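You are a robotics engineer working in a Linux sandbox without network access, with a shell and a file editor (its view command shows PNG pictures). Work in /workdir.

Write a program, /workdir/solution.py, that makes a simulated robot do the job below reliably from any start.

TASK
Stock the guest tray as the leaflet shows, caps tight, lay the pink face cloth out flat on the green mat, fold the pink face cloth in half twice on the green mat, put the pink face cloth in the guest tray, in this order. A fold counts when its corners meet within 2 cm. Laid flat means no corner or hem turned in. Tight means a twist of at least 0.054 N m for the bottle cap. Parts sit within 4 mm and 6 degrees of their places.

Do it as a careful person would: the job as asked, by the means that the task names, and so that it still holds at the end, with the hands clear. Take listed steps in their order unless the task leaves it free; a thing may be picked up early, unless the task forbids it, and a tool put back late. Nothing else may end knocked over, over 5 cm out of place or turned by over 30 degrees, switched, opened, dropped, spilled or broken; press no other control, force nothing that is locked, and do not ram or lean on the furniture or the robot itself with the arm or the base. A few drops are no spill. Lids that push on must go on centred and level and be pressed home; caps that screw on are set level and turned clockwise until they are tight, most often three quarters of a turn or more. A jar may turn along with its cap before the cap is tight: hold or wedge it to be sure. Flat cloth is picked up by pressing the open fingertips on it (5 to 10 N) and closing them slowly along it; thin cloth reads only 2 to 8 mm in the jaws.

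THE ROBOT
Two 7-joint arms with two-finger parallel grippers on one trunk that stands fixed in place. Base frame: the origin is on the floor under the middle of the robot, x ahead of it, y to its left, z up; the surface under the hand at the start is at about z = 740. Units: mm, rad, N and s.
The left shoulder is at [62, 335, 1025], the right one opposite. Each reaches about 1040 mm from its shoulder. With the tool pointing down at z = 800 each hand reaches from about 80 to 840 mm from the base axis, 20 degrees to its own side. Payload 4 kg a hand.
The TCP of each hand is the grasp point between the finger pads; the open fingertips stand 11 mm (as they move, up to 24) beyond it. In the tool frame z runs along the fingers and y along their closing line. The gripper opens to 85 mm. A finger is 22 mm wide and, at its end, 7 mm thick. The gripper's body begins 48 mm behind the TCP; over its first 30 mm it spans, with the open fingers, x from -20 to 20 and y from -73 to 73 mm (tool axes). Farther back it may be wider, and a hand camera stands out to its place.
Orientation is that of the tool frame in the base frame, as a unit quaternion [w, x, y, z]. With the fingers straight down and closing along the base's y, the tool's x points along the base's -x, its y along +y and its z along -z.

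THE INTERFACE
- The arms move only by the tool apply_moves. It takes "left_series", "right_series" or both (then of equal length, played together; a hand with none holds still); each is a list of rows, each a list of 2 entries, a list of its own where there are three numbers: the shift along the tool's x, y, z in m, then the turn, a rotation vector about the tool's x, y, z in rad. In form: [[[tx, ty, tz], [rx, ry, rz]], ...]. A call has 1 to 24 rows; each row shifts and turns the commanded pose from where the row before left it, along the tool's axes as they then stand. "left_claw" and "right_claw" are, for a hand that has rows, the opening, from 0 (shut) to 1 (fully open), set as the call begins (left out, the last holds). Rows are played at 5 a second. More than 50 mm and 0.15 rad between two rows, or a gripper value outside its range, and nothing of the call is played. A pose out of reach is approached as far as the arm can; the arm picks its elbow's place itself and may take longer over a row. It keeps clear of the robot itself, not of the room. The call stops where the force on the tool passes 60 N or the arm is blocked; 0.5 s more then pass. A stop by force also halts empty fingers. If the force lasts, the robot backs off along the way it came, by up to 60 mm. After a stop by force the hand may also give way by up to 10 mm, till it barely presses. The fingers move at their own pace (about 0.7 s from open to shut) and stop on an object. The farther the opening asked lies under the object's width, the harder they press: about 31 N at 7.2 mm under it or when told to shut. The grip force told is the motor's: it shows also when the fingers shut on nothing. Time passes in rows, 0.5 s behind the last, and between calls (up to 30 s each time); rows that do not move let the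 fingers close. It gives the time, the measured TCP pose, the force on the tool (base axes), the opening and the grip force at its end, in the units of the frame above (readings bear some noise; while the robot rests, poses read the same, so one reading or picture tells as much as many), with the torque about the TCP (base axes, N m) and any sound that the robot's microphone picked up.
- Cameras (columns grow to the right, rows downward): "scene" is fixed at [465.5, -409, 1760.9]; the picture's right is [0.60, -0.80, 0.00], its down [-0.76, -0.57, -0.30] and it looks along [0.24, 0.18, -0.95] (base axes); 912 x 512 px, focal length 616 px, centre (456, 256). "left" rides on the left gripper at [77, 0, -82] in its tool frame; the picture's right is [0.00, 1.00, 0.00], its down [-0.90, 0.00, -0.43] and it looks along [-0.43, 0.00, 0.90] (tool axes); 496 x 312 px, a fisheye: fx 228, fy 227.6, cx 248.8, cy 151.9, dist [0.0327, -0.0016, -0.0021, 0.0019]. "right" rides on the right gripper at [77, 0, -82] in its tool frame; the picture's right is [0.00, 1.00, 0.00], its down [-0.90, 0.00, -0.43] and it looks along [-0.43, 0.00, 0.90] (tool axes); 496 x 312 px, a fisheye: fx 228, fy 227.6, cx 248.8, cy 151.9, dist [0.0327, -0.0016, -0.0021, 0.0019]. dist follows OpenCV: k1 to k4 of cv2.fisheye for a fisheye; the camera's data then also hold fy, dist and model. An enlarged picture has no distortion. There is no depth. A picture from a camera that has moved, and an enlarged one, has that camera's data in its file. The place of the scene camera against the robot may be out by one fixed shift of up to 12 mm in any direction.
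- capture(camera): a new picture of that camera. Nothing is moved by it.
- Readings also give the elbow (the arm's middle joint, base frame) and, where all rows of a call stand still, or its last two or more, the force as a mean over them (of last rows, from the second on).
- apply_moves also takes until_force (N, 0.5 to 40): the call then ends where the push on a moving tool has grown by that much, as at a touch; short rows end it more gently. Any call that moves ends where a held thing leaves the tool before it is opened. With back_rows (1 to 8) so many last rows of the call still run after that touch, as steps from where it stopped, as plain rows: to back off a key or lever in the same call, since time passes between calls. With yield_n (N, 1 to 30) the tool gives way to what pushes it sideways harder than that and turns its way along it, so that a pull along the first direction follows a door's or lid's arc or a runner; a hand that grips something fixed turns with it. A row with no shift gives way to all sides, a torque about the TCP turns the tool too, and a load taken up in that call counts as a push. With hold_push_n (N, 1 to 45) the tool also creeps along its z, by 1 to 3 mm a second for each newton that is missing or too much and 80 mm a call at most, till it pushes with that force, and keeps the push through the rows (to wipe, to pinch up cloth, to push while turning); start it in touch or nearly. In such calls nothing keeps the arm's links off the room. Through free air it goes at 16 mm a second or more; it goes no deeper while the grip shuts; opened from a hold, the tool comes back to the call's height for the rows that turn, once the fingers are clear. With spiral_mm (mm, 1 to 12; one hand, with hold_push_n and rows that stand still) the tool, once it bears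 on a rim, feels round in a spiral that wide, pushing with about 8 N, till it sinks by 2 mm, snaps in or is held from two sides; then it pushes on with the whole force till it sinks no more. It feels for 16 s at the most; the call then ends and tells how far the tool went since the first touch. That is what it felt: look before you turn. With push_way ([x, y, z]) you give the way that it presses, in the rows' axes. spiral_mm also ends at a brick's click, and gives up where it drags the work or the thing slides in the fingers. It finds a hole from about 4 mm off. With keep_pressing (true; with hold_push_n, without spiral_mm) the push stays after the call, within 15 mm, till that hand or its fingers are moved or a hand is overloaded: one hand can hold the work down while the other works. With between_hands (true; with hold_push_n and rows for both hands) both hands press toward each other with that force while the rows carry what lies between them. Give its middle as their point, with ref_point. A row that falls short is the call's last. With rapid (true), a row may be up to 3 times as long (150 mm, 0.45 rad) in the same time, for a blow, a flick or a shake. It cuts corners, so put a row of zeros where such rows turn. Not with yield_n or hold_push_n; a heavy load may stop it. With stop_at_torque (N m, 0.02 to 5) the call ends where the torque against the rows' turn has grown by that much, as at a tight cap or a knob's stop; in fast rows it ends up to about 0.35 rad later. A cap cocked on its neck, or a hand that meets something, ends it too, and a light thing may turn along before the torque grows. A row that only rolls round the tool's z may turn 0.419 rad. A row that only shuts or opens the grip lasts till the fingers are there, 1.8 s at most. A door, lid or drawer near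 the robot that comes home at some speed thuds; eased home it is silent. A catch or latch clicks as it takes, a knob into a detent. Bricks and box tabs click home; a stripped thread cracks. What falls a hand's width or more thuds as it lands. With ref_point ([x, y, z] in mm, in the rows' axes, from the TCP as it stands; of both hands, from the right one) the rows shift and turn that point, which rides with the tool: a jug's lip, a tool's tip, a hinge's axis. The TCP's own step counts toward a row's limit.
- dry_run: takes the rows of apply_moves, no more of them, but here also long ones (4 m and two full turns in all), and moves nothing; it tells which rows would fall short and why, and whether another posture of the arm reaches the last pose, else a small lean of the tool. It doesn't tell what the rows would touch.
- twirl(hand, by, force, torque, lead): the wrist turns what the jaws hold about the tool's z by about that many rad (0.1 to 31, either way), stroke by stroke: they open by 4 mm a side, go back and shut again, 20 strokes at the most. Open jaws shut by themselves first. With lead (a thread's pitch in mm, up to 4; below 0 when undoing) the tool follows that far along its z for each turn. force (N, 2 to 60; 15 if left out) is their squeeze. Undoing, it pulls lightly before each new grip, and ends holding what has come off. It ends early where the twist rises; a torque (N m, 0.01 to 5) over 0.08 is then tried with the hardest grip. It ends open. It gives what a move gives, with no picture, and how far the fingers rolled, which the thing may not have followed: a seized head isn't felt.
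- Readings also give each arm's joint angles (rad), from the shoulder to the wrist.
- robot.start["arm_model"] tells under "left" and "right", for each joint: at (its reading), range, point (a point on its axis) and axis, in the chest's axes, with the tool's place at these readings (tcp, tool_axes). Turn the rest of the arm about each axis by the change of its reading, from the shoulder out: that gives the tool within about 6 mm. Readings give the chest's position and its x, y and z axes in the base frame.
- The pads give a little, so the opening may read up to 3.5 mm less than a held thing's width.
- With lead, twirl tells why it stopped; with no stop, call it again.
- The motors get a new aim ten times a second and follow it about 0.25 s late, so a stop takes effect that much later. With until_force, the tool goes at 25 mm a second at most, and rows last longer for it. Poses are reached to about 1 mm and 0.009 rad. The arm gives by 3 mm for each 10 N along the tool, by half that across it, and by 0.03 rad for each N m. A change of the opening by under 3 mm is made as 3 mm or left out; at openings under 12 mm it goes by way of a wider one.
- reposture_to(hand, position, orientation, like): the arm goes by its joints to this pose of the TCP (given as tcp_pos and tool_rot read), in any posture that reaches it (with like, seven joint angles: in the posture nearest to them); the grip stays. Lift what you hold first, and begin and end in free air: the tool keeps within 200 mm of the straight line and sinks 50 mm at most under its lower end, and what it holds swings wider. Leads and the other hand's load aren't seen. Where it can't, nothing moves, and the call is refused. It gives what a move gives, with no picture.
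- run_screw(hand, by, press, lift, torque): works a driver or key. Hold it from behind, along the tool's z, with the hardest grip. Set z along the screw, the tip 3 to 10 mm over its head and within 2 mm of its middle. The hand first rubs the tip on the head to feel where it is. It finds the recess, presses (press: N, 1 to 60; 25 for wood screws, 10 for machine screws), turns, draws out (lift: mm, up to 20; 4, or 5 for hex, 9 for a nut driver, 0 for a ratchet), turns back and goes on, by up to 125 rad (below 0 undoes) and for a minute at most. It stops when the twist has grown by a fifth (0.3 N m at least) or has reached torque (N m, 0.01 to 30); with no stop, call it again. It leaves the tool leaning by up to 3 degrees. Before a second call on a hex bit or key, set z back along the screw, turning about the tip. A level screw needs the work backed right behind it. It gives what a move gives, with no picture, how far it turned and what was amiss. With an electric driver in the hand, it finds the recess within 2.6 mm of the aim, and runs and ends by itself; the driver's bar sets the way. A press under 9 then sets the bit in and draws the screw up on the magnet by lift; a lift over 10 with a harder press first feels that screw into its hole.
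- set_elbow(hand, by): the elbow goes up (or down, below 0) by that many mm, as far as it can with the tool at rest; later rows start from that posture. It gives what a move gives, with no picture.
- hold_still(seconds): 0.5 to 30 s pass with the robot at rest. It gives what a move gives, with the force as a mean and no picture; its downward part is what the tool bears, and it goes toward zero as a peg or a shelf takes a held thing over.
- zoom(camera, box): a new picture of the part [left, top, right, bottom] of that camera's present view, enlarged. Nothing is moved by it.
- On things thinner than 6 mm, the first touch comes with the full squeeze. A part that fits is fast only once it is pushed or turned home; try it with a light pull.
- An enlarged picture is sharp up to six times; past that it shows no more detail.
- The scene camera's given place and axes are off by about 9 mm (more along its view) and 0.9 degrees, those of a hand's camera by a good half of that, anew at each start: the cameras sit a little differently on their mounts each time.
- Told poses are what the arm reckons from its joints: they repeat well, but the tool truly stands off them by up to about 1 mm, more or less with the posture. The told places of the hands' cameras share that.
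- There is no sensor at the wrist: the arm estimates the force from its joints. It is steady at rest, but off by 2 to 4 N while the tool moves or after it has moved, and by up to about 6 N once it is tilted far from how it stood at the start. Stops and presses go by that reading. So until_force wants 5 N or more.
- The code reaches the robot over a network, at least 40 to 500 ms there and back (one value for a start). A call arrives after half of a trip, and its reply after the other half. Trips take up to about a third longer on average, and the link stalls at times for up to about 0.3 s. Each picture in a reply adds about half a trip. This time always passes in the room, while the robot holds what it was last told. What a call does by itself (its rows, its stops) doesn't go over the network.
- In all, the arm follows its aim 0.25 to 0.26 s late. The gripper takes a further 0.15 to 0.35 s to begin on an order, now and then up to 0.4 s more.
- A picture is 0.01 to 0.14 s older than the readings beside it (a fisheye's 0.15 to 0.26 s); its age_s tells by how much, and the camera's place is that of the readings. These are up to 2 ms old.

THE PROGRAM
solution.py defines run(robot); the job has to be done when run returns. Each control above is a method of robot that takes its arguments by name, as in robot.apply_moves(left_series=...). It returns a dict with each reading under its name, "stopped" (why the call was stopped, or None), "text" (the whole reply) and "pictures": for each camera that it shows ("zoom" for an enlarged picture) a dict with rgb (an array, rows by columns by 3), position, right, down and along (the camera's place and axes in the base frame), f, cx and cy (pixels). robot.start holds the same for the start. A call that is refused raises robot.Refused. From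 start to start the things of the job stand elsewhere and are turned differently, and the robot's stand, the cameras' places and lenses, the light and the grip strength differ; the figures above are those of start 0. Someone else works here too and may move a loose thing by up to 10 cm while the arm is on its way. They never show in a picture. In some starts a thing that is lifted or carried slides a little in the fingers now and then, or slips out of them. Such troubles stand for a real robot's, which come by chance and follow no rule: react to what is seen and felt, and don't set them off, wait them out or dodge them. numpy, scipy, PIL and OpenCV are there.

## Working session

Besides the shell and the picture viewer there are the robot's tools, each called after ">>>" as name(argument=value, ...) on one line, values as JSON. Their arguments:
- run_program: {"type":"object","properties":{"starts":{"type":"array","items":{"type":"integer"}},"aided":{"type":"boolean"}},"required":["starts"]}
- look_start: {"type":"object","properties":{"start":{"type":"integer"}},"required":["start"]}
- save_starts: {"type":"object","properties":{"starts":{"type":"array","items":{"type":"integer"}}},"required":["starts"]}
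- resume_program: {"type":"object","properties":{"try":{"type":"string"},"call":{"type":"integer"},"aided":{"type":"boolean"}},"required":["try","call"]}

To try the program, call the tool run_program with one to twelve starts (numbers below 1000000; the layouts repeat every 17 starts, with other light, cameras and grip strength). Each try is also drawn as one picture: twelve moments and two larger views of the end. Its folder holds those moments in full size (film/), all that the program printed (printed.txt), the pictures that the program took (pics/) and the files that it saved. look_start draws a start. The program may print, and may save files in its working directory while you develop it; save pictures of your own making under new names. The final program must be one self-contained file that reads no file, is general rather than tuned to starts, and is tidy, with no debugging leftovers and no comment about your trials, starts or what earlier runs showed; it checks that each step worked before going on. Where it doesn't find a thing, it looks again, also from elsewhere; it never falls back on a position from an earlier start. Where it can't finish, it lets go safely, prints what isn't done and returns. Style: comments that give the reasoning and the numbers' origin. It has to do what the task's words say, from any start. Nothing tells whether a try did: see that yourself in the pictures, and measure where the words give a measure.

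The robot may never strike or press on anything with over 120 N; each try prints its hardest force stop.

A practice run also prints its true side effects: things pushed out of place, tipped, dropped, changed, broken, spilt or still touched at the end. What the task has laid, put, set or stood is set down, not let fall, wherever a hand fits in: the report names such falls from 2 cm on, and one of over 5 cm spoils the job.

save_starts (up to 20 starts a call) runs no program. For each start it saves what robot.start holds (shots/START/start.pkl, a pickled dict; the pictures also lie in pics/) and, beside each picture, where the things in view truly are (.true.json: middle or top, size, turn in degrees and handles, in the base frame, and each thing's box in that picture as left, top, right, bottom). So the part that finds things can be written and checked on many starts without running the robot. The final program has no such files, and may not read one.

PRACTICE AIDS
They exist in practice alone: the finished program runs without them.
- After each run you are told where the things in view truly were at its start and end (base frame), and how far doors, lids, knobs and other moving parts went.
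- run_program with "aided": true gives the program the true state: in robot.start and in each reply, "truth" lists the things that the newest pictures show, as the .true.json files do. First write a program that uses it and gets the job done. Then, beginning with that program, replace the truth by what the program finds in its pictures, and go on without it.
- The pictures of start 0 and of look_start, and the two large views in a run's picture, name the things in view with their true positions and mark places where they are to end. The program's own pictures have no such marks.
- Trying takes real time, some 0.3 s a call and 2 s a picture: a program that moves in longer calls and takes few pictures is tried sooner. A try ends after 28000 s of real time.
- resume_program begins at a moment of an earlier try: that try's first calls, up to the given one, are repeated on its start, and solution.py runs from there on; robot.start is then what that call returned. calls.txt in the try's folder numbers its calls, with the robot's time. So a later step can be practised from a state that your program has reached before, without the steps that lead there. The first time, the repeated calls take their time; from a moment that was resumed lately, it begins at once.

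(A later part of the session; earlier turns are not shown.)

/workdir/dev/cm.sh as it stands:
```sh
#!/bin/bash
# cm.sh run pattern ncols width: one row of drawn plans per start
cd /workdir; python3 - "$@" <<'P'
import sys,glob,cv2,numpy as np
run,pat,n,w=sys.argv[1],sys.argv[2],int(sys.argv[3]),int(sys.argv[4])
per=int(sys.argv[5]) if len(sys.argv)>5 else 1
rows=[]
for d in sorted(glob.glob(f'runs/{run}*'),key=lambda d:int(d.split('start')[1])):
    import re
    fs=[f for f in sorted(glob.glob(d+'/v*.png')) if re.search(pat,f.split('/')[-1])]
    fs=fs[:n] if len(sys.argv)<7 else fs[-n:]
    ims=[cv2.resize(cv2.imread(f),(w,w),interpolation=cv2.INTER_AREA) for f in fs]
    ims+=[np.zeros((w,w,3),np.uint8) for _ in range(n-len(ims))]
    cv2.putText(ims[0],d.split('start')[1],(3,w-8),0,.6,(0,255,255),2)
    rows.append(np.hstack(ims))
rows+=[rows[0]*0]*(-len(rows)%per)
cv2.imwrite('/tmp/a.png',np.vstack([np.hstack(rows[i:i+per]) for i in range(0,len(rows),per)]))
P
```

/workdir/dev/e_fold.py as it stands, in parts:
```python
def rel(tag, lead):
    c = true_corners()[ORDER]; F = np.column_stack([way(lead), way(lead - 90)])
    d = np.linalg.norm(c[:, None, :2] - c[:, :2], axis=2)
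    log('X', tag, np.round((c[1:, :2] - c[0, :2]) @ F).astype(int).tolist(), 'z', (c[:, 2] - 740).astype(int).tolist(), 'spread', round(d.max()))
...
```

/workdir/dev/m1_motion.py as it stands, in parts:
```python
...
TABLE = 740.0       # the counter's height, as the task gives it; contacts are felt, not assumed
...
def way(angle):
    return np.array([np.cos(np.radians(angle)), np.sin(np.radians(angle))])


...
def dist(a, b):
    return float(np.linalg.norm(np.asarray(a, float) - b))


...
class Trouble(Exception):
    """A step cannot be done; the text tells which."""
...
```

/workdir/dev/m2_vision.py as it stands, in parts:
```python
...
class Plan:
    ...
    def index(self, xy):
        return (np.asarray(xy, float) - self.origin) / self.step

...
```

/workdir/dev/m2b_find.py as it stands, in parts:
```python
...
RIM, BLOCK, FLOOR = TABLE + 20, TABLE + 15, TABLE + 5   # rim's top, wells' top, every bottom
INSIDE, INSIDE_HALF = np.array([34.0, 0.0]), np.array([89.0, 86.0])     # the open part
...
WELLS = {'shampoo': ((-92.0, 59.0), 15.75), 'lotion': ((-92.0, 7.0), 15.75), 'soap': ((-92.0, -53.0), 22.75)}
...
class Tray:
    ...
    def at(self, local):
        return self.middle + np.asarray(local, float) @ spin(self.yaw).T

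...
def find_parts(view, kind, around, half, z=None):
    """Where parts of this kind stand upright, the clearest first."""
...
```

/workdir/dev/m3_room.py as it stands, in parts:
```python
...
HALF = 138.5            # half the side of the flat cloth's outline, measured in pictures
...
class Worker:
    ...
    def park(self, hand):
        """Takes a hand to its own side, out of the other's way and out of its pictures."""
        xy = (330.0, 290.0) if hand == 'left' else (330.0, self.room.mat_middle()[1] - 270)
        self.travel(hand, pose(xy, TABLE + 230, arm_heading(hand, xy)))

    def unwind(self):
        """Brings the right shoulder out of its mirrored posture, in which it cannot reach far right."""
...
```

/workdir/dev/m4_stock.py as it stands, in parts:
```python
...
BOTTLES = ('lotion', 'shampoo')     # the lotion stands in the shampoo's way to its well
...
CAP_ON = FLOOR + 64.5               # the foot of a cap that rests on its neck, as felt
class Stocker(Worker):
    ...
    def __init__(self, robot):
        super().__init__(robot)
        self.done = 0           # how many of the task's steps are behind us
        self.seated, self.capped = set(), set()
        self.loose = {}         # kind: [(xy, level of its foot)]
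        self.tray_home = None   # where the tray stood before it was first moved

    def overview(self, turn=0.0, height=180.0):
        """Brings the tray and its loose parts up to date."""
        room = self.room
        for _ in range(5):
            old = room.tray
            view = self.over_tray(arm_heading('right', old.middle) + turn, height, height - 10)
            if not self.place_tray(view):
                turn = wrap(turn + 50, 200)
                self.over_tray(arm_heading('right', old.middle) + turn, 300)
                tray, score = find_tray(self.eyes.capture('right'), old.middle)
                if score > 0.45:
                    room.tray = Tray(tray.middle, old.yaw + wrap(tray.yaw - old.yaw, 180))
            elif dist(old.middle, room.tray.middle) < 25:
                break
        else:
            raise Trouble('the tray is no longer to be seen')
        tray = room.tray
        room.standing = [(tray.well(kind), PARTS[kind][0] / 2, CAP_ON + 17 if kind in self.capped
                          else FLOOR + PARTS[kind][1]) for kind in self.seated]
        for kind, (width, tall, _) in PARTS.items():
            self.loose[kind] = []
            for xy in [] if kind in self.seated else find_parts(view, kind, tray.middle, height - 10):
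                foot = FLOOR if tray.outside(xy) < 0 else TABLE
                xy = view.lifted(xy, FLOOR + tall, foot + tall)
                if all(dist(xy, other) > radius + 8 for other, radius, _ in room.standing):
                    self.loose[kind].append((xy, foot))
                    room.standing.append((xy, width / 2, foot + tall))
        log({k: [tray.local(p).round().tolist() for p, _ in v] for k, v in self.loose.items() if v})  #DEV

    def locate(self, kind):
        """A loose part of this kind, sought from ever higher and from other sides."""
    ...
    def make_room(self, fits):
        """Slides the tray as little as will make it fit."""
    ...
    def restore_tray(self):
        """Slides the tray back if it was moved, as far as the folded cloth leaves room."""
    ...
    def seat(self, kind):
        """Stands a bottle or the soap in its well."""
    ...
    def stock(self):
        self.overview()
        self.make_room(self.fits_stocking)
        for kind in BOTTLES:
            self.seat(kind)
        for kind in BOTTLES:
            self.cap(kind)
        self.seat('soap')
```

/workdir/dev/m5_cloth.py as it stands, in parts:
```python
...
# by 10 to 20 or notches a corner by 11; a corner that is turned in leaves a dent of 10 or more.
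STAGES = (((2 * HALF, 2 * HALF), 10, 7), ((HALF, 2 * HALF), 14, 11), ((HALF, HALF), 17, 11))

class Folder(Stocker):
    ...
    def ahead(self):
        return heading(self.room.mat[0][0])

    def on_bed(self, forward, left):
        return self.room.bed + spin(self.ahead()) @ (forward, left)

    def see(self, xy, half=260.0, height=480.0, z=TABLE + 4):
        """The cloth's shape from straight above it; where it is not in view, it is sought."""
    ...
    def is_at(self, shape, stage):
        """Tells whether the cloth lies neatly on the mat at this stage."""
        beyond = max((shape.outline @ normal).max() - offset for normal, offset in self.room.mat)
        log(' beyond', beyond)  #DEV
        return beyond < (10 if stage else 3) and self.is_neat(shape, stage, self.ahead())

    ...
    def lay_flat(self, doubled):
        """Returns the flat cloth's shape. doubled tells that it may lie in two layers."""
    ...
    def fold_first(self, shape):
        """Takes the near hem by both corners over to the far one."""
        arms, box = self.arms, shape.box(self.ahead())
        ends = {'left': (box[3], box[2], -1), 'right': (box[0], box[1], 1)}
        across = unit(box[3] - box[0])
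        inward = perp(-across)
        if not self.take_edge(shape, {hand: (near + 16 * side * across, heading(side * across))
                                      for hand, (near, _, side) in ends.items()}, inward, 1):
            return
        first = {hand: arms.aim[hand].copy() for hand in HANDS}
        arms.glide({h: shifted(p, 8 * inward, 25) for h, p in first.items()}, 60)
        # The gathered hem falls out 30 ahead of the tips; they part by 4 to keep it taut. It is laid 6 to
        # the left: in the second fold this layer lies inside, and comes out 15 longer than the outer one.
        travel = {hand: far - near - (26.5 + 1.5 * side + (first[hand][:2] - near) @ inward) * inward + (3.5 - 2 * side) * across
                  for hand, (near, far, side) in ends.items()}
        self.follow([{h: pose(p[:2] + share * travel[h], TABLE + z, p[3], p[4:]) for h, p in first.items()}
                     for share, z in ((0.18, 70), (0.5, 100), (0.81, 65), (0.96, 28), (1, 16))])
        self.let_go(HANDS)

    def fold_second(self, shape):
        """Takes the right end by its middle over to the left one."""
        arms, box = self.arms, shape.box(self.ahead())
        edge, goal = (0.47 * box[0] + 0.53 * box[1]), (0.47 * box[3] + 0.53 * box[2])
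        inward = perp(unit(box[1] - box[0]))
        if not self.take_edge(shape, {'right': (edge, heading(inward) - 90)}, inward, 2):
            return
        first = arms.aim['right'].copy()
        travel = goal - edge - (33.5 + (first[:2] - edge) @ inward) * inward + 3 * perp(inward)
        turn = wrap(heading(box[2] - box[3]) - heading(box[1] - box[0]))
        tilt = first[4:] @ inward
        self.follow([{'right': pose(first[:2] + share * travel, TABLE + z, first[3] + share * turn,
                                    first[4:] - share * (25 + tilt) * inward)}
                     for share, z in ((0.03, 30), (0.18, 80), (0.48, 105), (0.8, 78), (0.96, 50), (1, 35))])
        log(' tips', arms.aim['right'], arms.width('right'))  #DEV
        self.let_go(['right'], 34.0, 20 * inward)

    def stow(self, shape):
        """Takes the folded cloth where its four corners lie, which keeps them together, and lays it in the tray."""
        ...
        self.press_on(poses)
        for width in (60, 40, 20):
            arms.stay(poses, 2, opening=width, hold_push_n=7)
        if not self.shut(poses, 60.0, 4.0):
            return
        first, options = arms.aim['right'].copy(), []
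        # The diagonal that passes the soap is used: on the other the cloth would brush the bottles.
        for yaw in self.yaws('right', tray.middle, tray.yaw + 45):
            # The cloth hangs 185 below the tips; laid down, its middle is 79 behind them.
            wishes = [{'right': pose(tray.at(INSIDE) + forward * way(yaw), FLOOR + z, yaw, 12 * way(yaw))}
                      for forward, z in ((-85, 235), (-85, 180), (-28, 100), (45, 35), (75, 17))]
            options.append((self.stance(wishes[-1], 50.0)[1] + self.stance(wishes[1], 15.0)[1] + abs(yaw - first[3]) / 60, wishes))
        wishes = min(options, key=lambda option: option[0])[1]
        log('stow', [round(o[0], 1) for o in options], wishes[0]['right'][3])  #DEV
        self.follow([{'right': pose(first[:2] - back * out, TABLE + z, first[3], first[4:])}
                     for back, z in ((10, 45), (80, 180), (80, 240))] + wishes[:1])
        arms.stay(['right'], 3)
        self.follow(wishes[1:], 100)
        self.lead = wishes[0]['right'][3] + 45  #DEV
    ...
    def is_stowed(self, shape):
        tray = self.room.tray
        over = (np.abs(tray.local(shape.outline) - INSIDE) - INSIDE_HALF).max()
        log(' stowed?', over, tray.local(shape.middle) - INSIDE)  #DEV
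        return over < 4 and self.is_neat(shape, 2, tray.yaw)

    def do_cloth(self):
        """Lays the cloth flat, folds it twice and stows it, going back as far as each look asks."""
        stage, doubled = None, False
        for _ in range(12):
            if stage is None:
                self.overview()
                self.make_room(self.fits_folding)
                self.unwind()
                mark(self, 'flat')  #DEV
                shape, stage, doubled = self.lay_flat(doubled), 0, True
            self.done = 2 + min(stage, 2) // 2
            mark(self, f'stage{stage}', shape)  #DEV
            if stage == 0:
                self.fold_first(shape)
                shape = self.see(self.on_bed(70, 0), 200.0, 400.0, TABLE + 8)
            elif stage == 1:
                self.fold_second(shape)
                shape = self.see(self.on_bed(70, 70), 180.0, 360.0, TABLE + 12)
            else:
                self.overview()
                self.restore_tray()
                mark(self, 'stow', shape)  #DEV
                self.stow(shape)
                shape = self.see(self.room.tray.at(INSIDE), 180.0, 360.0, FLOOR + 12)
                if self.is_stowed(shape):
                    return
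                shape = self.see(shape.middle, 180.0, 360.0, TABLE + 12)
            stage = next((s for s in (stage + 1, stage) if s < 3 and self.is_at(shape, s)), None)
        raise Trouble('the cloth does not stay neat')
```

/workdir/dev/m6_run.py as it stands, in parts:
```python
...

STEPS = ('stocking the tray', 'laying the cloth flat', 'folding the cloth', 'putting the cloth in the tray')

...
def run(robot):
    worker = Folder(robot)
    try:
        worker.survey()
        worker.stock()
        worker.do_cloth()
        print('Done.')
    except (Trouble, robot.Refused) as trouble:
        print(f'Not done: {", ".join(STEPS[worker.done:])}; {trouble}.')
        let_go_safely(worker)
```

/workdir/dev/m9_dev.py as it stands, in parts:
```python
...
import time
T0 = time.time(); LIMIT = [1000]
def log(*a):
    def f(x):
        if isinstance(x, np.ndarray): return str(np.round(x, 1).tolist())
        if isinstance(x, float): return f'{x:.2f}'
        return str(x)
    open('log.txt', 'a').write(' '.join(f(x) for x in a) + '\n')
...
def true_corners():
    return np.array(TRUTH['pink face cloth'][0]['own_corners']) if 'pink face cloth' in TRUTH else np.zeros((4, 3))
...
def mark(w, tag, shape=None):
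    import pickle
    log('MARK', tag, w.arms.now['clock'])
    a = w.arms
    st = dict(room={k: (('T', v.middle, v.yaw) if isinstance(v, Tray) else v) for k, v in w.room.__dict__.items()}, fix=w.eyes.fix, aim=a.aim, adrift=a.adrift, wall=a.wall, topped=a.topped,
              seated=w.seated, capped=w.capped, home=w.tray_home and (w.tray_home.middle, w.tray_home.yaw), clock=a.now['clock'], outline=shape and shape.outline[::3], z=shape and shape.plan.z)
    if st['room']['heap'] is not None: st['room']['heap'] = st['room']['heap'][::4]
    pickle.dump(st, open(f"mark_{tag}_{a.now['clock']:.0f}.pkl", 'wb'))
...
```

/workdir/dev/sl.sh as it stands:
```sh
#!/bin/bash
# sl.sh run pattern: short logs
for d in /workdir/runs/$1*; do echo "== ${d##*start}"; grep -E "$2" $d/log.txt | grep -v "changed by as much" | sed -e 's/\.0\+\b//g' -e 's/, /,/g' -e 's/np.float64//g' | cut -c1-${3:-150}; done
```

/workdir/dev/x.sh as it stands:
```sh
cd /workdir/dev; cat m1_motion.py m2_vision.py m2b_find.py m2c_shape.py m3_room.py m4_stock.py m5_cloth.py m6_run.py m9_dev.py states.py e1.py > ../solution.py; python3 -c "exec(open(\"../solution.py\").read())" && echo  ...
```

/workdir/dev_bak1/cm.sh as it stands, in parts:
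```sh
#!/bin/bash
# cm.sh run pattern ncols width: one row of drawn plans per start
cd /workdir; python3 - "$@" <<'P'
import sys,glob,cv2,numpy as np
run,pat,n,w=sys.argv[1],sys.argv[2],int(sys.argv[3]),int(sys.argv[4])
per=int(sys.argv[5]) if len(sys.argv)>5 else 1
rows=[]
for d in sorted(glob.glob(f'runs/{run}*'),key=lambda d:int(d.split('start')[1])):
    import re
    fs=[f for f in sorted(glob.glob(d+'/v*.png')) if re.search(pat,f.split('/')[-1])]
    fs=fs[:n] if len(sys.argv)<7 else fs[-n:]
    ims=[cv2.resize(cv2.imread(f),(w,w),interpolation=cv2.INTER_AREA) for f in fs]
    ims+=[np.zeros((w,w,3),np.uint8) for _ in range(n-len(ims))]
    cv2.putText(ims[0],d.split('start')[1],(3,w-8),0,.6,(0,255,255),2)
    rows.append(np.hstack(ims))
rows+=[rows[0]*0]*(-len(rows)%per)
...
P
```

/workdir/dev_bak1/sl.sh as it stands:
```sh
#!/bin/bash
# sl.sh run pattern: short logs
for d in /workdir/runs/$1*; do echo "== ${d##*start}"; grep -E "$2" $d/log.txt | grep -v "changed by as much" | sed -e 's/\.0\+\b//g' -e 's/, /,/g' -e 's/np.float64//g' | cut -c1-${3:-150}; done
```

View /tmp/a.png

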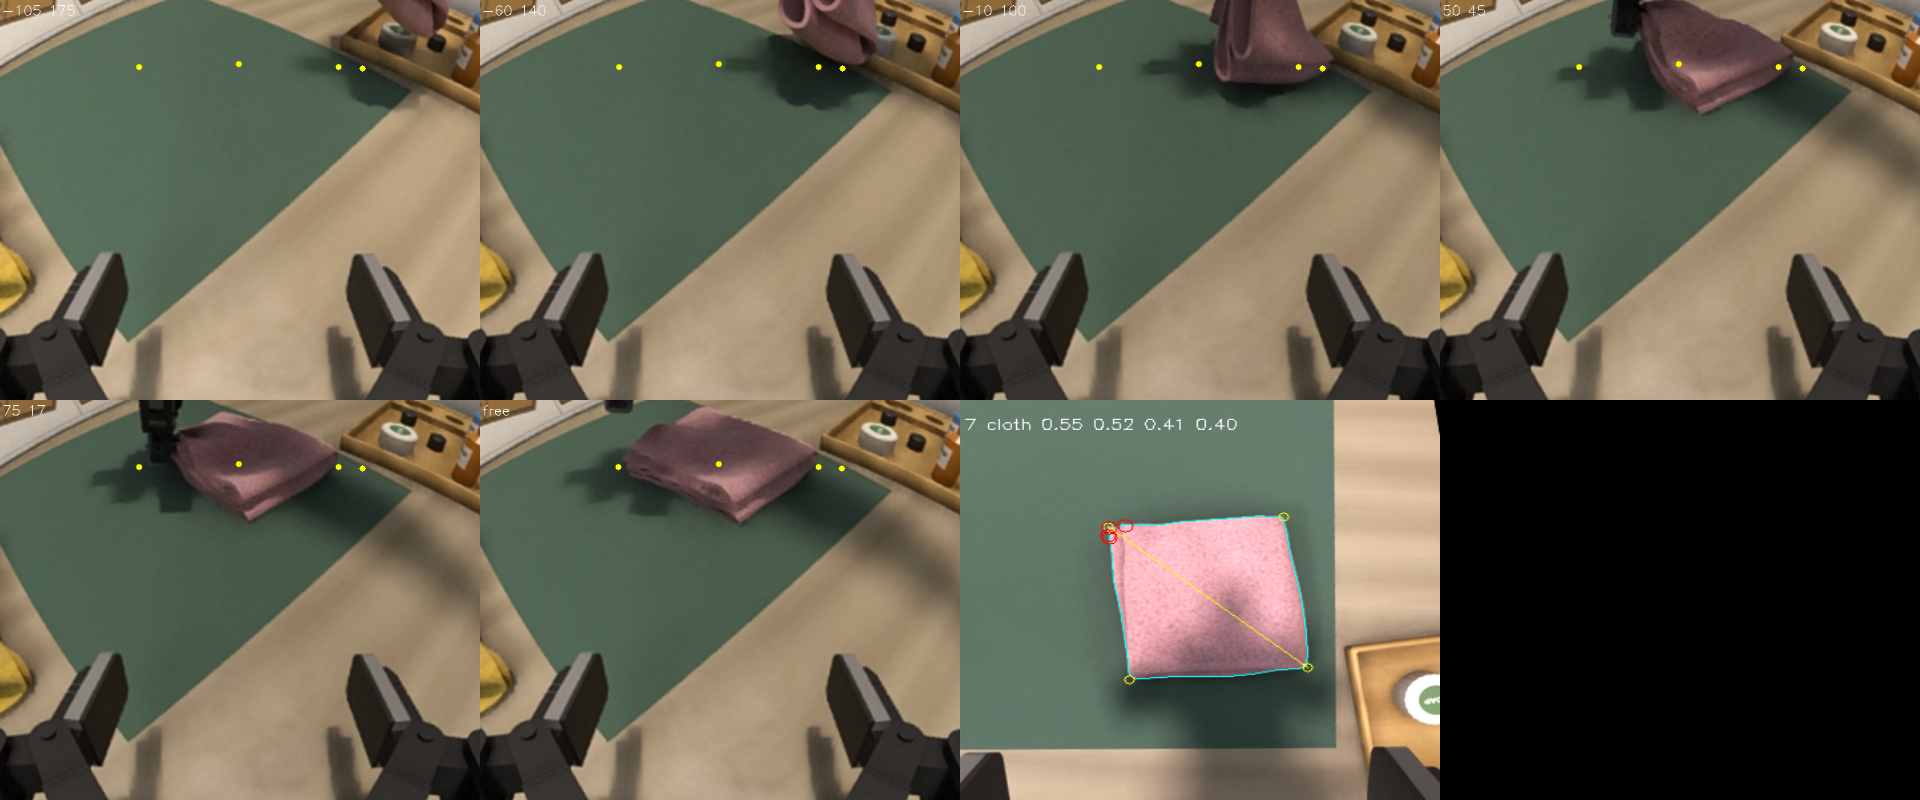

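```bash
cd /workdir; python3 - <<'E'
p='dev/m5_cloth.py'; s=open(p).read()
s=s.replace("((-85, 235), (-85, 180), (-28, 100), (45, 35), (75, 17))","((-55, 235), (-45, 160), (12, 100), (58, 45), (77, 17))")
s=s.replace("# The cloth hangs 185 below the tips; laid down, its middle is 79 behind them.","# The cloth hangs 150 below the tips and swings down stiffly; its middle ends 77 behind them.")
s=s.replace("(26.5 + 1.5 * side + (first","(26 + side + (first").replace("(3.5 - 2 * side) * across","(4.5 - 2 * side) * across").replace("(33.5 + (first[:2] - edge)","(30 + (first[:2] - edge)")
a=s.index("    def do_cloth(self):")
s=s[:a]+'''    def do_cloth(self):
        """Lays the cloth flat, folds it twice and stows it, going back as far as each look asks."""
        stage, doubled = None, False
        for _ in range(12):
            if stage is None:
                self.done = {'stock'}
                self.overview()
                self.make_room(self.fits_folding)
                self.unwind()
                mark(self, 'flat')  #DEV
                shape, stage, doubled = self.lay_flat(doubled), 0, True
                self.done.add('flat')
            mark(self, f'stage{stage}', shape)  #DEV
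            rel(self, stage, shape)  #DEV
            if stage == 0:
                self.fold_first(shape)
                shape = self.see(self.on_bed(70, 0), 200.0, 400.0, TABLE + 8)
            elif stage == 1:
                self.fold_second(shape)
                shape = self.see(self.on_bed(70, 70), 180.0, 360.0, TABLE + 12)
            else:
                self.done.add('fold')
                self.overview()
                self.restore_tray()
                mark(self, 'stow', shape)  #DEV
                self.stow(shape)
                self.overview()
                shape = self.see(self.room.tray.at(INSIDE), 180.0, 360.0, FLOOR + 12)
                rel(self, 3, shape)  #DEV
                if self.is_stowed(shape):
                    self.done.add('stow')
                    return
            stage = next((s for s in (stage + 1, stage) if s < 3 and self.is_at(shape, s)), None)
            if stage is None: rel(self, -1, shape)  #DEV
        raise Trouble('the cloth does not stay neat')
'''
s=s.replace("(((2 * HALF, 2 * HALF), 10, 7), ((HALF, 2 * HALF), 14, 11), ((HALF, HALF), 17, 11))","(((2 * HALF, 2 * HALF), 10, 7), ((HALF, 2 * HALF), 16, 13), ((HALF, HALF), 19, 14))")
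open(p,'w').write(s)

p='dev/m4_stock.py'; s=open(p).read()
s=s.replace("        self.done = 0           # how many of the task's steps are behind us\n","        self.done = set()       # the task's steps that are behind us\n")
s=s.replace('''        """Brings the tray and its loose parts up to date."""''','''        """Brings the tray and its loose parts up to date, and returns the view."""''')
s=s.replace("for k, v in self.loose.items() if v})  #DEV\n","for k, v in self.loose.items() if v})  #DEV\n        return view\n")
s=s.replace("""        self.seat('soap')
""","""        self.seat('soap')
        self.done.add('stock')

    def check_stock(self):
        \"\"\"Makes sure that the capped bottles and the soap still stand in their wells.\"\"\"
        amiss = set(WELLS)
        for turn in (0, 90, -90, 45):
            view = self.overview(turn)
            for kind in WELLS:
                well = self.room.tray.well(kind)
                top, level = ('cap', CAP_ON + 15) if kind in BOTTLES else (kind, None)
                if any(dist(xy, well) < 5 for xy in find_parts(view, top, well, 30.0, level)):
                    amiss.discard(kind)
            log('amiss', amiss)  #DEV
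            if not amiss:
                return
        self.done.discard('stock')
        if amiss != {'soap'}:
            raise Trouble(f'the {" and the ".join(sorted(amiss))} left its well')
        self.seated.discard('soap')
        self.seat('soap')
        self.done.add('stock')
""")
open(p,'w').write(s)

p='dev/m6_run.py'; s=open(p).read()
s=s.replace("STEPS = ('stocking the tray', 'laying the cloth flat', 'folding the cloth', 'putting the cloth in the tray')","STEPS = {'stock': 'stocking the tray', 'flat': 'laying the cloth flat',\n         'fold': 'folding the cloth', 'stow': 'putting the cloth in the tray'}")
s=s.replace("""        print('Done.')
""","""        worker.check_stock()
        worker.park('right')
        print('Done.')
""").replace("""        print(f'Not done: {", ".join(STEPS[worker.done:])}; {trouble}.')""","""        undone = [text for step, text in STEPS.items() if step not in worker.done]
        print(f'Stopped: {trouble}. Not done: {", ".join(undone) or "the last check"}.')""")
open(p,'w').write(s)

p='dev/m9_dev.py'; s=open(p).read()
s+='''ORD = []
def rel(w, stage, shape):
    c = true_corners()
    if not c.any(): return
    if stage == 0:
        box = shape.box(w.ahead()); ORD[:] = [int(np.argmin(np.linalg.norm(c[:, :2] - box[i], axis=1))) for i in (2, 3, 0, 1)]; return
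    c = c[ORD]; lead = getattr(w, 'lead', 90) if stage == 3 else 90; F = np.column_stack([way(lead), way(lead - 90)])
    d = np.linalg.norm(c[:, None, :2] - c[:, :2], axis=2)
    if stage == 1: log('X F1 L', (c[1] - c[0])[:2], 'R', (c[2] - c[3])[:2])
    else: log('X', stage, np.round((c[1:, :2] - c[0, :2]) @ F).astype(int).tolist(), 'z', (c[:, 2] - 740).astype(int).tolist(), 'spread', round(d.max()))
'''
s=s.replace("LIMIT = [1000]","LIMIT = [1150]")
open(p,'w').write(s)
s=open('dev/e_fold.py').read().replace("def rel(","def rel0(").replace(" rel("," rel0("); open('dev/e_fold.py','w').write(s)
E
: > dev/e1.py; bash dev/x.sh
```

```text
built
```

>>> run_program(starts=[241,242,243,244], aided=true)

```text
start 241: the program ran to its end; ended at 753 s after 450 calls; force stops 0; side effects: none; picture: runs/046_start241/film.png
truly, at the start (base frame, mm): guest tray middle [508.0, -359.0, 750.0], turned -54.0 degrees; little shampoo bottle middle [593.0, -400.0, 780.0], turned -54.0 degrees; little lotion bottle middle [536.0, -319.0, 780.0], turned -54.0 degrees; round soap middle [520.0, -446.0, 757.0], turned -54.0 degrees; bottle cap middle [524.0, -382.0, 753.0], turned -54.0 degrees; bottle cap middle [455.0, -372.0, 753.0], turned -54.0 degrees; pink face cloth middle [772.0, -415.0, 762.0], its own corners [[813.0, -356.0, 746.0], [722.0, -398.0, 743.0], [730.0, -549.0, 743.0], [871.0, -377.0, 744.0]], 32% lying open; green mat top [640.0, -115.0, 740.0], turned -90.0 degrees; guest tray inside top [527.0, -386.0, 745.0], turned -54.0 degrees; yellow t-shirt middle [624.0, 154.0, 763.0], its own corners (two of the hem, then the upper outer ends) [[535.0, 135.0, 742.0], [605.0, 76.0, 755.0], [679.0, 67.0, 751.0], [589.0, 256.0, 741.0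]], the middle of its top edge [731.0, 122.0, 754.0], 24% lying open; guest tray leaflet middle [923.0, 3.0, 873.0], turned -89.0 degrees
truly, at the end (base frame, mm): guest tray middle [509.0, -356.0, 750.0], turned -55.0 degrees; little shampoo bottle middle [505.0, -246.0, 780.0], turned -53.0 degrees; little lotion bottle middle [463.0, -277.0, 780.0], turned -53.0 degrees; round soap middle [412.0, -311.0, 757.0], turned -55.0 degrees; bottle cap middle [463.0, -277.0, 814.0], turned 127.0 degrees; bottle cap middle [505.0, -246.0, 814.0], turned 117.0 degrees; pink face cloth middle [522.0, -391.0, 763.0], its own corners [[610.0, -409.0, 761.0], [619.0, -406.0, 768.0], [610.0, -414.0, 774.0], [592.0, -415.0, 752.0]], 24% lying open; green mat top [640.0, -115.0, 740.0], turned -90.0 degrees; guest tray inside top [528.0, -383.0, 745.0], turned -55.0 degrees; folded blue t-shirt middle [611.0, 394.0, 770.0], turned -89.0 degrees; folded blue t-shirt middle [607.0, 387.0, 750.0], turned -91.0 degrees; yellow t-shirt middle [624.0, 154.0, 763.0], its own corners (two of the hem, then the upper outer ends) [[535.0, 135.0, 742.0], [605.0, 76.0, 755.0], [679.0, 67.0, 751.0], [589.0, 256.0, 741.0]], the middle of its top edge [731.0, 122.0, 754.0], 24% lying open
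Done.

start 242: the program ran to its end; ended at 1158 s after 703 calls; force stops 0; side effects: none; picture: runs/046_start242/film.png
truly, at the start (base frame, mm): guest tray middle [453.0, -431.0, 750.0], turned -165.0 degrees; little shampoo bottle middle [384.0, -496.0, 780.0], turned -165.0 degrees; little lotion bottle middle [480.0, -471.0, 780.0], turned -165.0 degrees; round soap middle [367.0, -411.0, 757.0], turned -165.0 degrees; bottle cap middle [426.0, -438.0, 753.0], turned -165.0 degrees; bottle cap middle [460.0, -377.0, 753.0], turned -165.0 degrees; pink face cloth middle [808.0, -403.0, 760.0], its own corners [[818.0, -329.0, 743.0], [752.0, -403.0, 743.0], [808.0, -546.0, 743.0], [891.0, -326.0, 744.0]], 35% lying open; green mat top [640.0, -115.0, 740.0], turned -90.0 degrees; guest tray inside top [421.0, -439.0, 745.0], turned -165.0 degrees; yellow t-shirt middle [624.0, 154.0, 763.0], its own corners (two of the hem, then the upper outer ends) [[535.0, 135.0, 742.0], [605.0, 76.0, 755.0], [679.0, 67.0, 751.0], [589.0, 256.0, 741.0]], the middle of its top edge [731.0, 122.0, 754.0], 24% lying open
truly, at the end (base frame, mm): guest tray middle [455.0, -431.0, 750.0], turned -165.0 degrees; little shampoo bottle middle [559.0, -465.0, 780.0], turned -166.0 degrees; little lotion bottle middle [546.0, -414.0, 780.0], turned -165.0 degrees; round soap middle [531.0, -357.0, 757.0], turned -165.0 degrees; bottle cap middle [559.0, -465.0, 814.0], turned 15.0 degrees; bottle cap middle [546.0, -414.0, 814.0], turned 15.0 degrees; pink face cloth middle [734.0, -35.0, 753.0], its own corners [[796.0, 32.0, 749.0], [800.0, 42.0, 752.0], [798.0, 30.0, 764.0], [794.0, 28.0, 743.0]], 27% lying open; green mat top [640.0, -115.0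, 740.0], turned -90.0 degrees; guest tray inside top [422.0, -439.0, 745.0], turned -165.0 degrees; guest tray leaflet middle [922.0, -4.0, 873.0], turned -82.0 degrees; yellow t-shirt middle [624.0, 154.0, 763.0], its own corners (two of the hem, then the upper outer ends) [[535.0, 135.0, 742.0], [605.0, 76.0, 755.0], [681.0, 65.0, 752.0], [589.0, 256.0, 741.0]], the middle of its top edge [731.0, 122.0, 754.0], 24% lying open; folded blue t-shirt middle [611.0, 394.0, 770.0], turned -89.0 degrees; folded blue t-shirt middle [607.0, 387.0, 750.0], turned -91.0 degrees; laundry basket middle [915.0, 355.0, 765.0], turned -90.0 degrees
Stopped: time limit of development. Not done: putting the cloth in the tray.

start 243: the program ran to its end; ended at 959 s after 480 calls; force stops 0; side effects: none; picture: runs/046_start243/film.png
truly, at the start (base frame, mm): guest tray middle [552.0, -373.0, 750.0], turned -89.0 degrees; little shampoo bottle middle [600.0, -455.0, 780.0], turned -89.0 degrees; little lotion bottle middle [597.0, -356.0, 780.0], turned -89.0 degrees; round soap middle [513.0, -452.0, 757.0], turned -89.0 degrees; bottle cap middle [552.0, -401.0, 753.0], turned -89.0 degrees; bottle cap middle [501.0, -355.0, 753.0], turned -89.0 degrees; pink face cloth middle [756.0, -453.0, 760.0], its own corners [[775.0, -377.0, 747.0], [700.0, -441.0, 743.0], [732.0, -595.0, 743.0], [850.0, -390.0, 744.0]], 35% lying open; green mat top [640.0, -165.0, 740.0], turned -90.0 degrees; guest tray inside top [552.0, -407.0, 745.0], turned -89.0 degrees; yellow t-shirt middle [624.0, 105.0, 763.0], its own corners (two of the hem, then the upper outer ends) [[535.0, 85.0, 742.0], [605.0, 26.0, 755.0], [679.0, 17.0, 751.0], [589.0, 206.0, 741.0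]], the middle of its top edge [731.0, 72.0, 754.0], 24% lying open
truly, at the end (base frame, mm): guest tray middle [554.0, -371.0, 750.0], turned -90.0 degrees; little shampoo bottle middle [613.0, -278.0, 780.0], turned -89.0 degrees; little lotion bottle middle [562.0, -279.0, 780.0], turned -88.0 degrees; round soap middle [501.0, -280.0, 757.0], turned -90.0 degrees; bottle cap middle [613.0, -278.0, 814.0], turned 71.0 degrees; bottle cap middle [562.0, -279.0, 814.0], turned 93.0 degrees; pink face cloth middle [560.0, -410.0, 763.0], its own corners [[507.0, -344.0, 757.0], [494.0, -341.0, 761.0], [507.0, -341.0, 769.0], [509.0, -351.0, 748.0]], 24% lying open; green mat top [640.0, -165.0, 740.0], turned -90.0 degrees; guest tray inside top [554.0, -404.0, 745.0], turned -90.0 degrees; folded blue t-shirt middle [611.0, 344.0, 770.0], turned -89.0 degrees; folded blue t-shirt middle [607.0, 337.0, 750.0], turned -91.0 degrees; yellow t-shirt middle [624.0, 105.0, 763.0], its own corners (two of the hem, then the upper outer ends) [[535.0, 85.0, 742.0], [605.0, 26.0, 755.0], [679.0, 17.0, 751.0], [589.0, 206.0, 741.0]], the middle of its top edge [731.0, 72.0, 754.0], 24% lying open
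Done.

start 244: the program ran to its end; ended at 765 s after 455 calls; force stops 0; side effects: none; picture: runs/046_start244/film.png
truly, at the start (base frame, mm): guest tray middle [454.0, -337.0, 750.0], turned 139.0 degrees; little shampoo bottle middle [362.0, -316.0, 780.0], turned 139.0 degrees; little lotion bottle middle [436.0, -382.0, 780.0], turned 139.0 degrees; round soap middle [423.0, -254.0, 757.0], turned 139.0 degrees; bottle cap middle [433.0, -318.0, 753.0], turned 139.0 degrees; bottle cap middle [502.0, -312.0, 753.0], turned 139.0 degrees; pink face cloth middle [787.0, -401.0, 762.0], its own corners [[798.0, -322.0, 744.0], [735.0, -400.0, 743.0], [794.0, -541.0, 743.0], [870.0, -330.0, 744.0]], 32% lying open; green mat top [640.0, -115.0, 740.0], turned -90.0 degrees; guest tray inside top [429.0, -314.0, 745.0], turned 139.0 degrees; yellow t-shirt middle [624.0, 155.0, 763.0], its own corners (two of the hem, then the upper outer ends) [[535.0, 135.0, 742.0], [605.0, 76.0, 755.0], [679.0, 67.0, 751.0], [589.0, 256.0, 741.0]], the middle of its top edge [731.0, 122.0, 754.0], 24% lying open
truly, at the end (base frame, mm): guest tray middle [456.0, -334.0, 750.0], turned 138.0 degrees; little shampoo bottle middle [485.0, -440.0, 780.0], turned 140.0 degrees; little lotion bottle middle [521.0, -400.0, 780.0], turned 139.0 degrees; round soap middle [560.0, -355.0, 757.0], turned 139.0 degrees; bottle cap middle [485.0, -440.0, 814.0], turned -41.0 degrees; bottle cap middle [521.0, -400.0, 814.0], turned -41.0 degrees; pink face cloth middle [430.0, -317.0, 763.0], its own corners [[518.0, -308.0, 763.0], [525.0, -313.0, 771.0], [519.0, -322.0, 779.0], [509.0, -305.0, 749.0]], 24% lying open; green mat top [640.0, -115.0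, 740.0], turned -90.0 degrees; guest tray inside top [431.0, -312.0, 745.0], turned 138.0 degrees; folded blue t-shirt middle [611.0, 394.0, 770.0], turned -89.0 degrees; folded blue t-shirt middle [607.0, 387.0, 750.0], turned -91.0 degrees; yellow t-shirt middle [624.0, 155.0, 763.0], its own corners (two of the hem, then the upper outer ends) [[535.0, 135.0, 742.0], [605.0, 76.0, 755.0], [679.0, 67.0, 751.0], [589.0, 256.0, 741.0]], the middle of its top edge [731.0, 122.0, 754.0], 24% lying open
Done.
```

```bash
cd /workdir; bash dev/sl.sh 046 'X|pinch|neat|stowed|^holds|^tow|lacks|MARK|held|amiss|^stow|slide' 120; bash dev/cm.sh 046 cloth 14 140
```

```text
== 241
slide [-60,-60] 24
MARK flat 544.10
holds False 0.32 []
tow [847.7,-389.3] False
 pinch [('r',6.8,[746,-49,14,-16])]
holds False 0.43 [((0.07),14,0,(0,0))]
 pinch [('l',4,[745,-30,11,-6]),('r',4,[743,139,1,-1])]
 neat? 0 [-1.4,-2,-4.2,0.6] 5.14
MARK stage0 622.20
 pinch [('l',4.4,[743,-90,7,-12]),('r',4.4,[744,90,6,12])]
 neat? 1 [-1,0.6,-3,0.8] 3.07
MARK stage1 659.20
X F1 L [-2,9] R [1,8]
 pinch [('r',8,[745,1,12,11])]
 neat? 2 [1.4,9.8,1.1,-0.9] 6.27
MARK stage2 685.70
X 2 [[9,-2],[14,-2],[1,-2]] z [3,9,14,26] spread 14
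slide [61.1,64.4] -23.65
MARK stow 706.20
 pinch [('r',7.2,[746,45,23,24])]
stow [(0.9)] -9.64
 held 6.50
X 3 [[18,6],[27,8],[15,10]] z [12,21,28,34] spread 28
 stowed? -3.53 [3.3,-11.3]
 neat? 2 [8.2,-9,-9.9,6.5] 8.89
amiss set()
== 242
MARK flat 497
holds False 0.34 []
tow [872.9,-343] False
 pinch [('r',4.9,[747,-37,19,-14])]
holds False 0.51 [((0.72),16,0,(0,0)),((0.03),75,180,(0,1))]
 pinch [('l',4.3,[744,-24,11,-5]),('r',4.3,[744,145,6,-4])]
 neat? 0 [-2.9,0.3,-1.5,1.6] 4.41
MARK stage0 566.90
 pinch [('l',5.1,[744,-91,7,-13]),('r',4.3,[743,89,6,12])]
 neat? 1 [-0.7,1.3,-1.9,6.7] 4.53
MARK stage1 604.70
X F1 L [-4,3] R [-4,3]
 pinch [('r',9.7,[745,-1,12,11])]
 neat? 2 [2.7,11.4,5.8,-0.2] 7.39
MARK stage2 628.50
X 2 [[3,-2],[18,1],[3,2]] z [3,8,13,25] spread 18
MARK stow 632.70
 pinch [('r',7.6,[748,35,36,25])]
stow [(0.4),(2.6)] 58.78
 held 6.80
X 3 [[87,24],[105,32],[99,39]] z [8,8,8,19] spread 110
 stowed? 38.84 [23.2,18.6]
X -1 [[90,3],[110,6],[105,14]] z [8,8,8,19] spread 110
MARK flat 719.20
holds True 0.31 []
tow [377.4,-390.2] True
 pinch [('r',5.9,[751,52,-3,-5])]
holds False 0.47 [((0.92),5,0,(0,0)),((0.05),50,180,(0,0))]
 pinch [('l',4.1,[745,-71,4,-12]),('r',4.3,[745,110,-4,11])]
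 neat? 0 [-1.9,-2.9,-4.5,2.9] 4.60
MARK stage0 798.80
 pinch [('l',5.1,[743,-90,7,-12]),('r',5.9,[743,90,7,12])]
 neat? 1 [0.6,-2.3,-2,6.4] 3.85
MARK stage1 837.50
X F1 L [1,5] R [2,3]
 pinch [('r',10.5,[746,2,11,12])]
 neat? 2 [1.7,10.2,6.1,-0.3] 5.84
MARK stage2 861.30
X 2 [[5,1],[10,6],[-5,5]] z [3,9,20,28] spread 15
MARK stow 865.30
 pinch [('r',6.8,[747,39,34,27])]
stow [(0.3),(2.7)] 58.85
 held 6.50
X 3 [[5,4],[26,8],[9,22]] z [8,11,12,22] spread 27
 stowed? -2.75 [5.2,7.1]
 neat? 2 [-29.5,13.8,13.9,21.5] 15.04
X -1 [[6,3],[27,2],[14,19]] z [8,11,12,22] spread 27
MARK flat 910.50
holds True 0.26 []
tow [380,-399] True
 pinch [('r',4.3,[760,52,1,-0])]
holds False 0.38 [((0.15),12,0,(0,0)),((0.1),13,0,(0,0)),((0.02),73,180,(0,1)),((0.02),60,180,(0,0))]
 pinch [('l',5.1,[744,-102,-3,-13]),('r',5.9,[746,124,-1,2])]
holds False 0.84 [((0.53),50,180,(0,0)),((0.42),66,180,(0,0)),((0.09),5,0,(0,0)),((0.04),67,0,(0,0)),((0.01),86,180,(1,0
 pinch [('l',5.1,[745,-71,5,-11]),('r',4.9,[745,109,-4,12])]
holds False 1 [((0.65),35,0,(0,0)),((0.56),45,180,(0,0)),((0.99),0,0,(0,0)),((0.69),28,0,(0,0)),((0.06),46,180,(0,0))]
 pinch [('l',4.9,[744,-90,0,-12]),('r',4.9,[744,88,0,12])]
 neat? 0 [-2.6,1,-1.2,3] 3.43
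MARK stage0 1072.30
 pinch [('l',4.9,[744,-89,7,-12]),('r',4.9,[743,91,6,12])]
 neat? 1 [1.2,3.7,2,4.6] 2.66
MARK stage1 1107.40
X F1 L [2,3] R [3,1]
 pinch [('r',9.7,[745,0,12,11])]
 neat? 2 [3.7,9.9,3,-0.8] 4.03
MARK stage2 1130.90
X 2 [[3,3],[13,5],[-2,4]] z [3,9,14,23] spread 15
MARK stow 1134.80
== 243
slide [0,-120] 0
MARK flat 696.70
holds False 0.34 []
tow [830.8,-409.3] False
 pinch [('r',4.8,[745,-38,12,-9])]
holds False 0.51 [((0.75),15,0,(0,0)),((0.04),74,180,(0,1)),((0.03),48,180,(0,0)),((0.01),59,0,(0,0))]
 pinch [('l',4.4,[745,-18,11,-5]),('r',4.1,[744,140,-4,4])]
 neat? 0 [-1.6,-2.1,-9.8,-0.3] 4.71
MARK stage0 780.70
 pinch [('l',6.1,[743,-93,6,-13]),('r',4.1,[744,87,7,12])]
 neat? 1 [-3.4,-2.2,-4,2.5] 3.78
MARK stage1 826.30
X F1 L [-4,3] R [-2,1]
 pinch [('r',8.2,[746,-3,13,11])]
 neat? 2 [3.6,12.1,3.4,-5.7] 10.88
MARK stage2 856.70
X 2 [[2,-3],[19,-6],[2,1]] z [4,10,15,24] spread 20
slide [0.4,123.2] -0.44
MARK stow 885.90
 pinch [('r',6.5,[742,45,10,10])]
stow [(1.5),(1.5)] 134.92
 held 5.40
X 3 [[2,7],[15,10],[2,10]] z [8,17,21,29] spread 18
 stowed? -3.02 [4.7,6.4]
 neat? 2 [-17,4.2,11.5,-5.8] 12.26
amiss {'shampoo','lotion'}
amiss {'shampoo'}
amiss set()
== 244
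slide [-40,-40] 0
MARK flat 559.60
holds False 0.33 []
tow [851.4,-349.5] False
 pinch [('r',4.3,[746,-34,15,-9])]
holds False 0.48 [((0.72),15,0,(0,0)),((0.03),74,180,(0,1))]
 pinch [('l',4.3,[745,-20,11,-5]),('r',4.1,[744,142,5,-4])]
 neat? 0 [-0.3,-3.6,-5.9,2] 5.48
MARK stage0 633.80
 pinch [('l',6,[743,-93,6,-12]),('r',4.3,[744,88,7,12])]
 neat? 1 [1.7,4.8,-3,1] 2.96
MARK stage1 674
X F1 L [-4,8] R [0,9]
 pinch [('r',8.9,[745,-1,12,11])]
 neat? 2 [1.9,9.6,1.4,1.3] 5.80
MARK stage2 700.90
X 2 [[7,-3],[11,-2],[1,-2]] z [4,9,14,26] spread 11
slide [38.6,43.7] -0.34
MARK stow 719.70
 pinch [('r',6,[744,46,14,15])]
stow [(0.7)] 3.73
 held 5.30
X 3 [[4,9],[5,17],[-6,19]] z [9,23,31,39] spread 20
 stowed? -9.36 [-2.3,6.1]
 neat? 2 [-8.1,6.6,12.1,-10.8] 12.75
amiss set()
```

View /tmp/a.png

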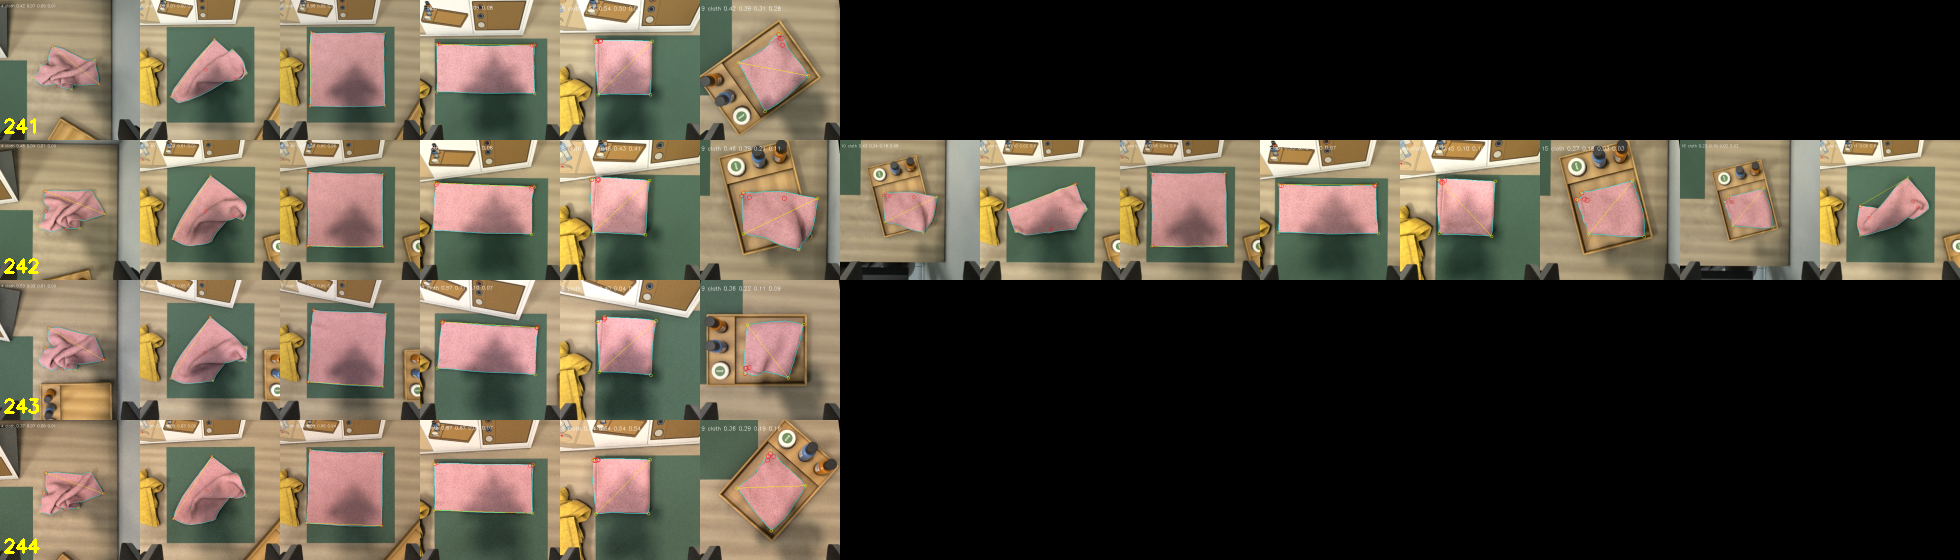

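```bash
cd /workdir; python3 - <<'P'
import glob,cv2,numpy as np
ims=[]
for s,k in ((241,9),(242,9),(242,15),(243,9),(244,9)):
    f=glob.glob(f'runs/046_start{s}/v{k:03d}_cloth.png')[0]; ims.append(cv2.resize(cv2.imread(f),(520,520)))
f=sorted(glob.glob('runs/046_start244/film/*'))[-1]; im=cv2.imread(f); ims.append(cv2.resize(im[100:300,330:530],(520,520)))
cv2.imwrite('/tmp/a.png',np.vstack([np.hstack(ims[i:i+3]) for i in range(0,6,3)]))
P
awk -F'[/\\]]' '$2>632 && $2<668' runs/046_start242/trace.txt | cut -c1-140
```

```text
[1125/632.7] apply r [453.9, -432.2, 920.0, -14.9, 0.2, -0.1] F [1.0, 1.2, 0.8] Tz 0.05 w 85.3 0.0 E [207, -327, 1419]  
[1128/634.0] set_e r [453.9, -432.2, 920.0, -14.9, 0.2, -0.1] F [1.0, 1.1, 0.8] Tz 0.07 w 85.3 0.0 E [207, -327, 1419] {'by': 150} ['right h
[1132/637.9] apply r [800.8, 45.7, 783.8, 35.0, 35.2, 24.6] F [4.1, 2.0, 0.3] Tz 0.25 w 80.5 0.0 E [406, -206, 1230]  
[1132/638.7] apply r [800.4, 44.5, 783.6, 35.0, 35.2, 24.5] F [4.4, 2.5, 0.1] Tz 0.17 w 80.5 0.1 E [406, -207, 1230]  
[1139/641.6] apply r [801.2, 43.7, 743.0, 35.0, 35.6, 24.4] F [2.8, 2.3, 5.9] Tz 0.07 w 81.3 1.0 E [422, -210, 1203] {'until_force': 12} 
[1144/642.7] apply r [803.7, 45.6, 740.7, 35.0, 35.6, 24.4] F [2.0, 1.0, 5.3] Tz 0.03 w 81.5 2.3 E [423, -208, 1199] {'hold_push_n': 7} 
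[1148/644.3] apply r [803.7, 47.1, 743.8, 34.8, 35.5, 24.9] F [0.3, 0.1, 10.3] Tz 0.12 w 58.1 2.1 E [424, -211, 1200] {'hold_push_n': 7} 
[1153/645.9] apply r [804.9, 46.6, 745.8, 34.8, 35.6, 24.8] F [0.5, 1.0, 10.6] Tz 0.05 w 41.6 3.6 E [423, -209, 1201] {'hold_push_n': 7} 
[1160/647.6] apply r [805.3, 48.6, 747.2, 35.2, 36.0, 25.3] F [2.6, 0.9, 11.6] Tz 0.16 w 20.5 3.3 E [424, -213, 1201] {'hold_push_n': 7} 
[1165/649.2] apply r [805.5, 48.4, 747.7, 34.9, 35.9, 25.1] F [2.3, 1.7, 10.6] Tz 0.08 w 7.6 18.0 E [423, -210, 1201] {'hold_push_n': 7} 
[1178/653.8] apply r [646.9, -147.1, 972.6, 41.9, 25.7, 18.7] F [3.7, -0.2, 1.5] Tz 0.02 w 7.3 17.3 E [236, -315, 1406]  
[1180/654.7] set_e r [647.0, -146.9, 972.3, 41.9, 25.5, 18.7] F [3.8, -0.1, 1.4] Tz 0.03 w 7.3 17.3 E [237, -314, 1406] {'by': 150} ['right 
[1191/659.1] apply r [395.7, -489.1, 980.6, 58.9, 6.2, 6.7] F [0.7, 1.7, 1.0] Tz 0.08 w 6.8 16.6 E [120, -371, 1439]  
[1193/660.2] apply r [395.6, -488.9, 980.4, 58.9, 6.2, 6.7] F [0.8, 1.6, 0.9] Tz 0.07 w 6.8 16.8 E [120, -371, 1439]  
[1202/664.0] apply r [462.8, -375.7, 761.6, 58.8, 6.2, 10.3] F [3.0, 0.6, 2.5] Tz 0.16 w 6.8 16.1 E [287, -416, 1369]  
[1206/665.8] apply r [462.9, -375.8, 761.8, 58.6, 6.3, 10.4] F [3.1, 0.5, 2.5] Tz 0.2 w 49.7 0.0 E [287, -416, 1369]  
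[1209/667.5] apply r [465.9, -372.1, 822.0, 58.6, 6.3, 10.3] F [2.9, -1.0, 2.8] Tz -0.05 w 49.7 0.1 E [245, -387, 1399]  
```

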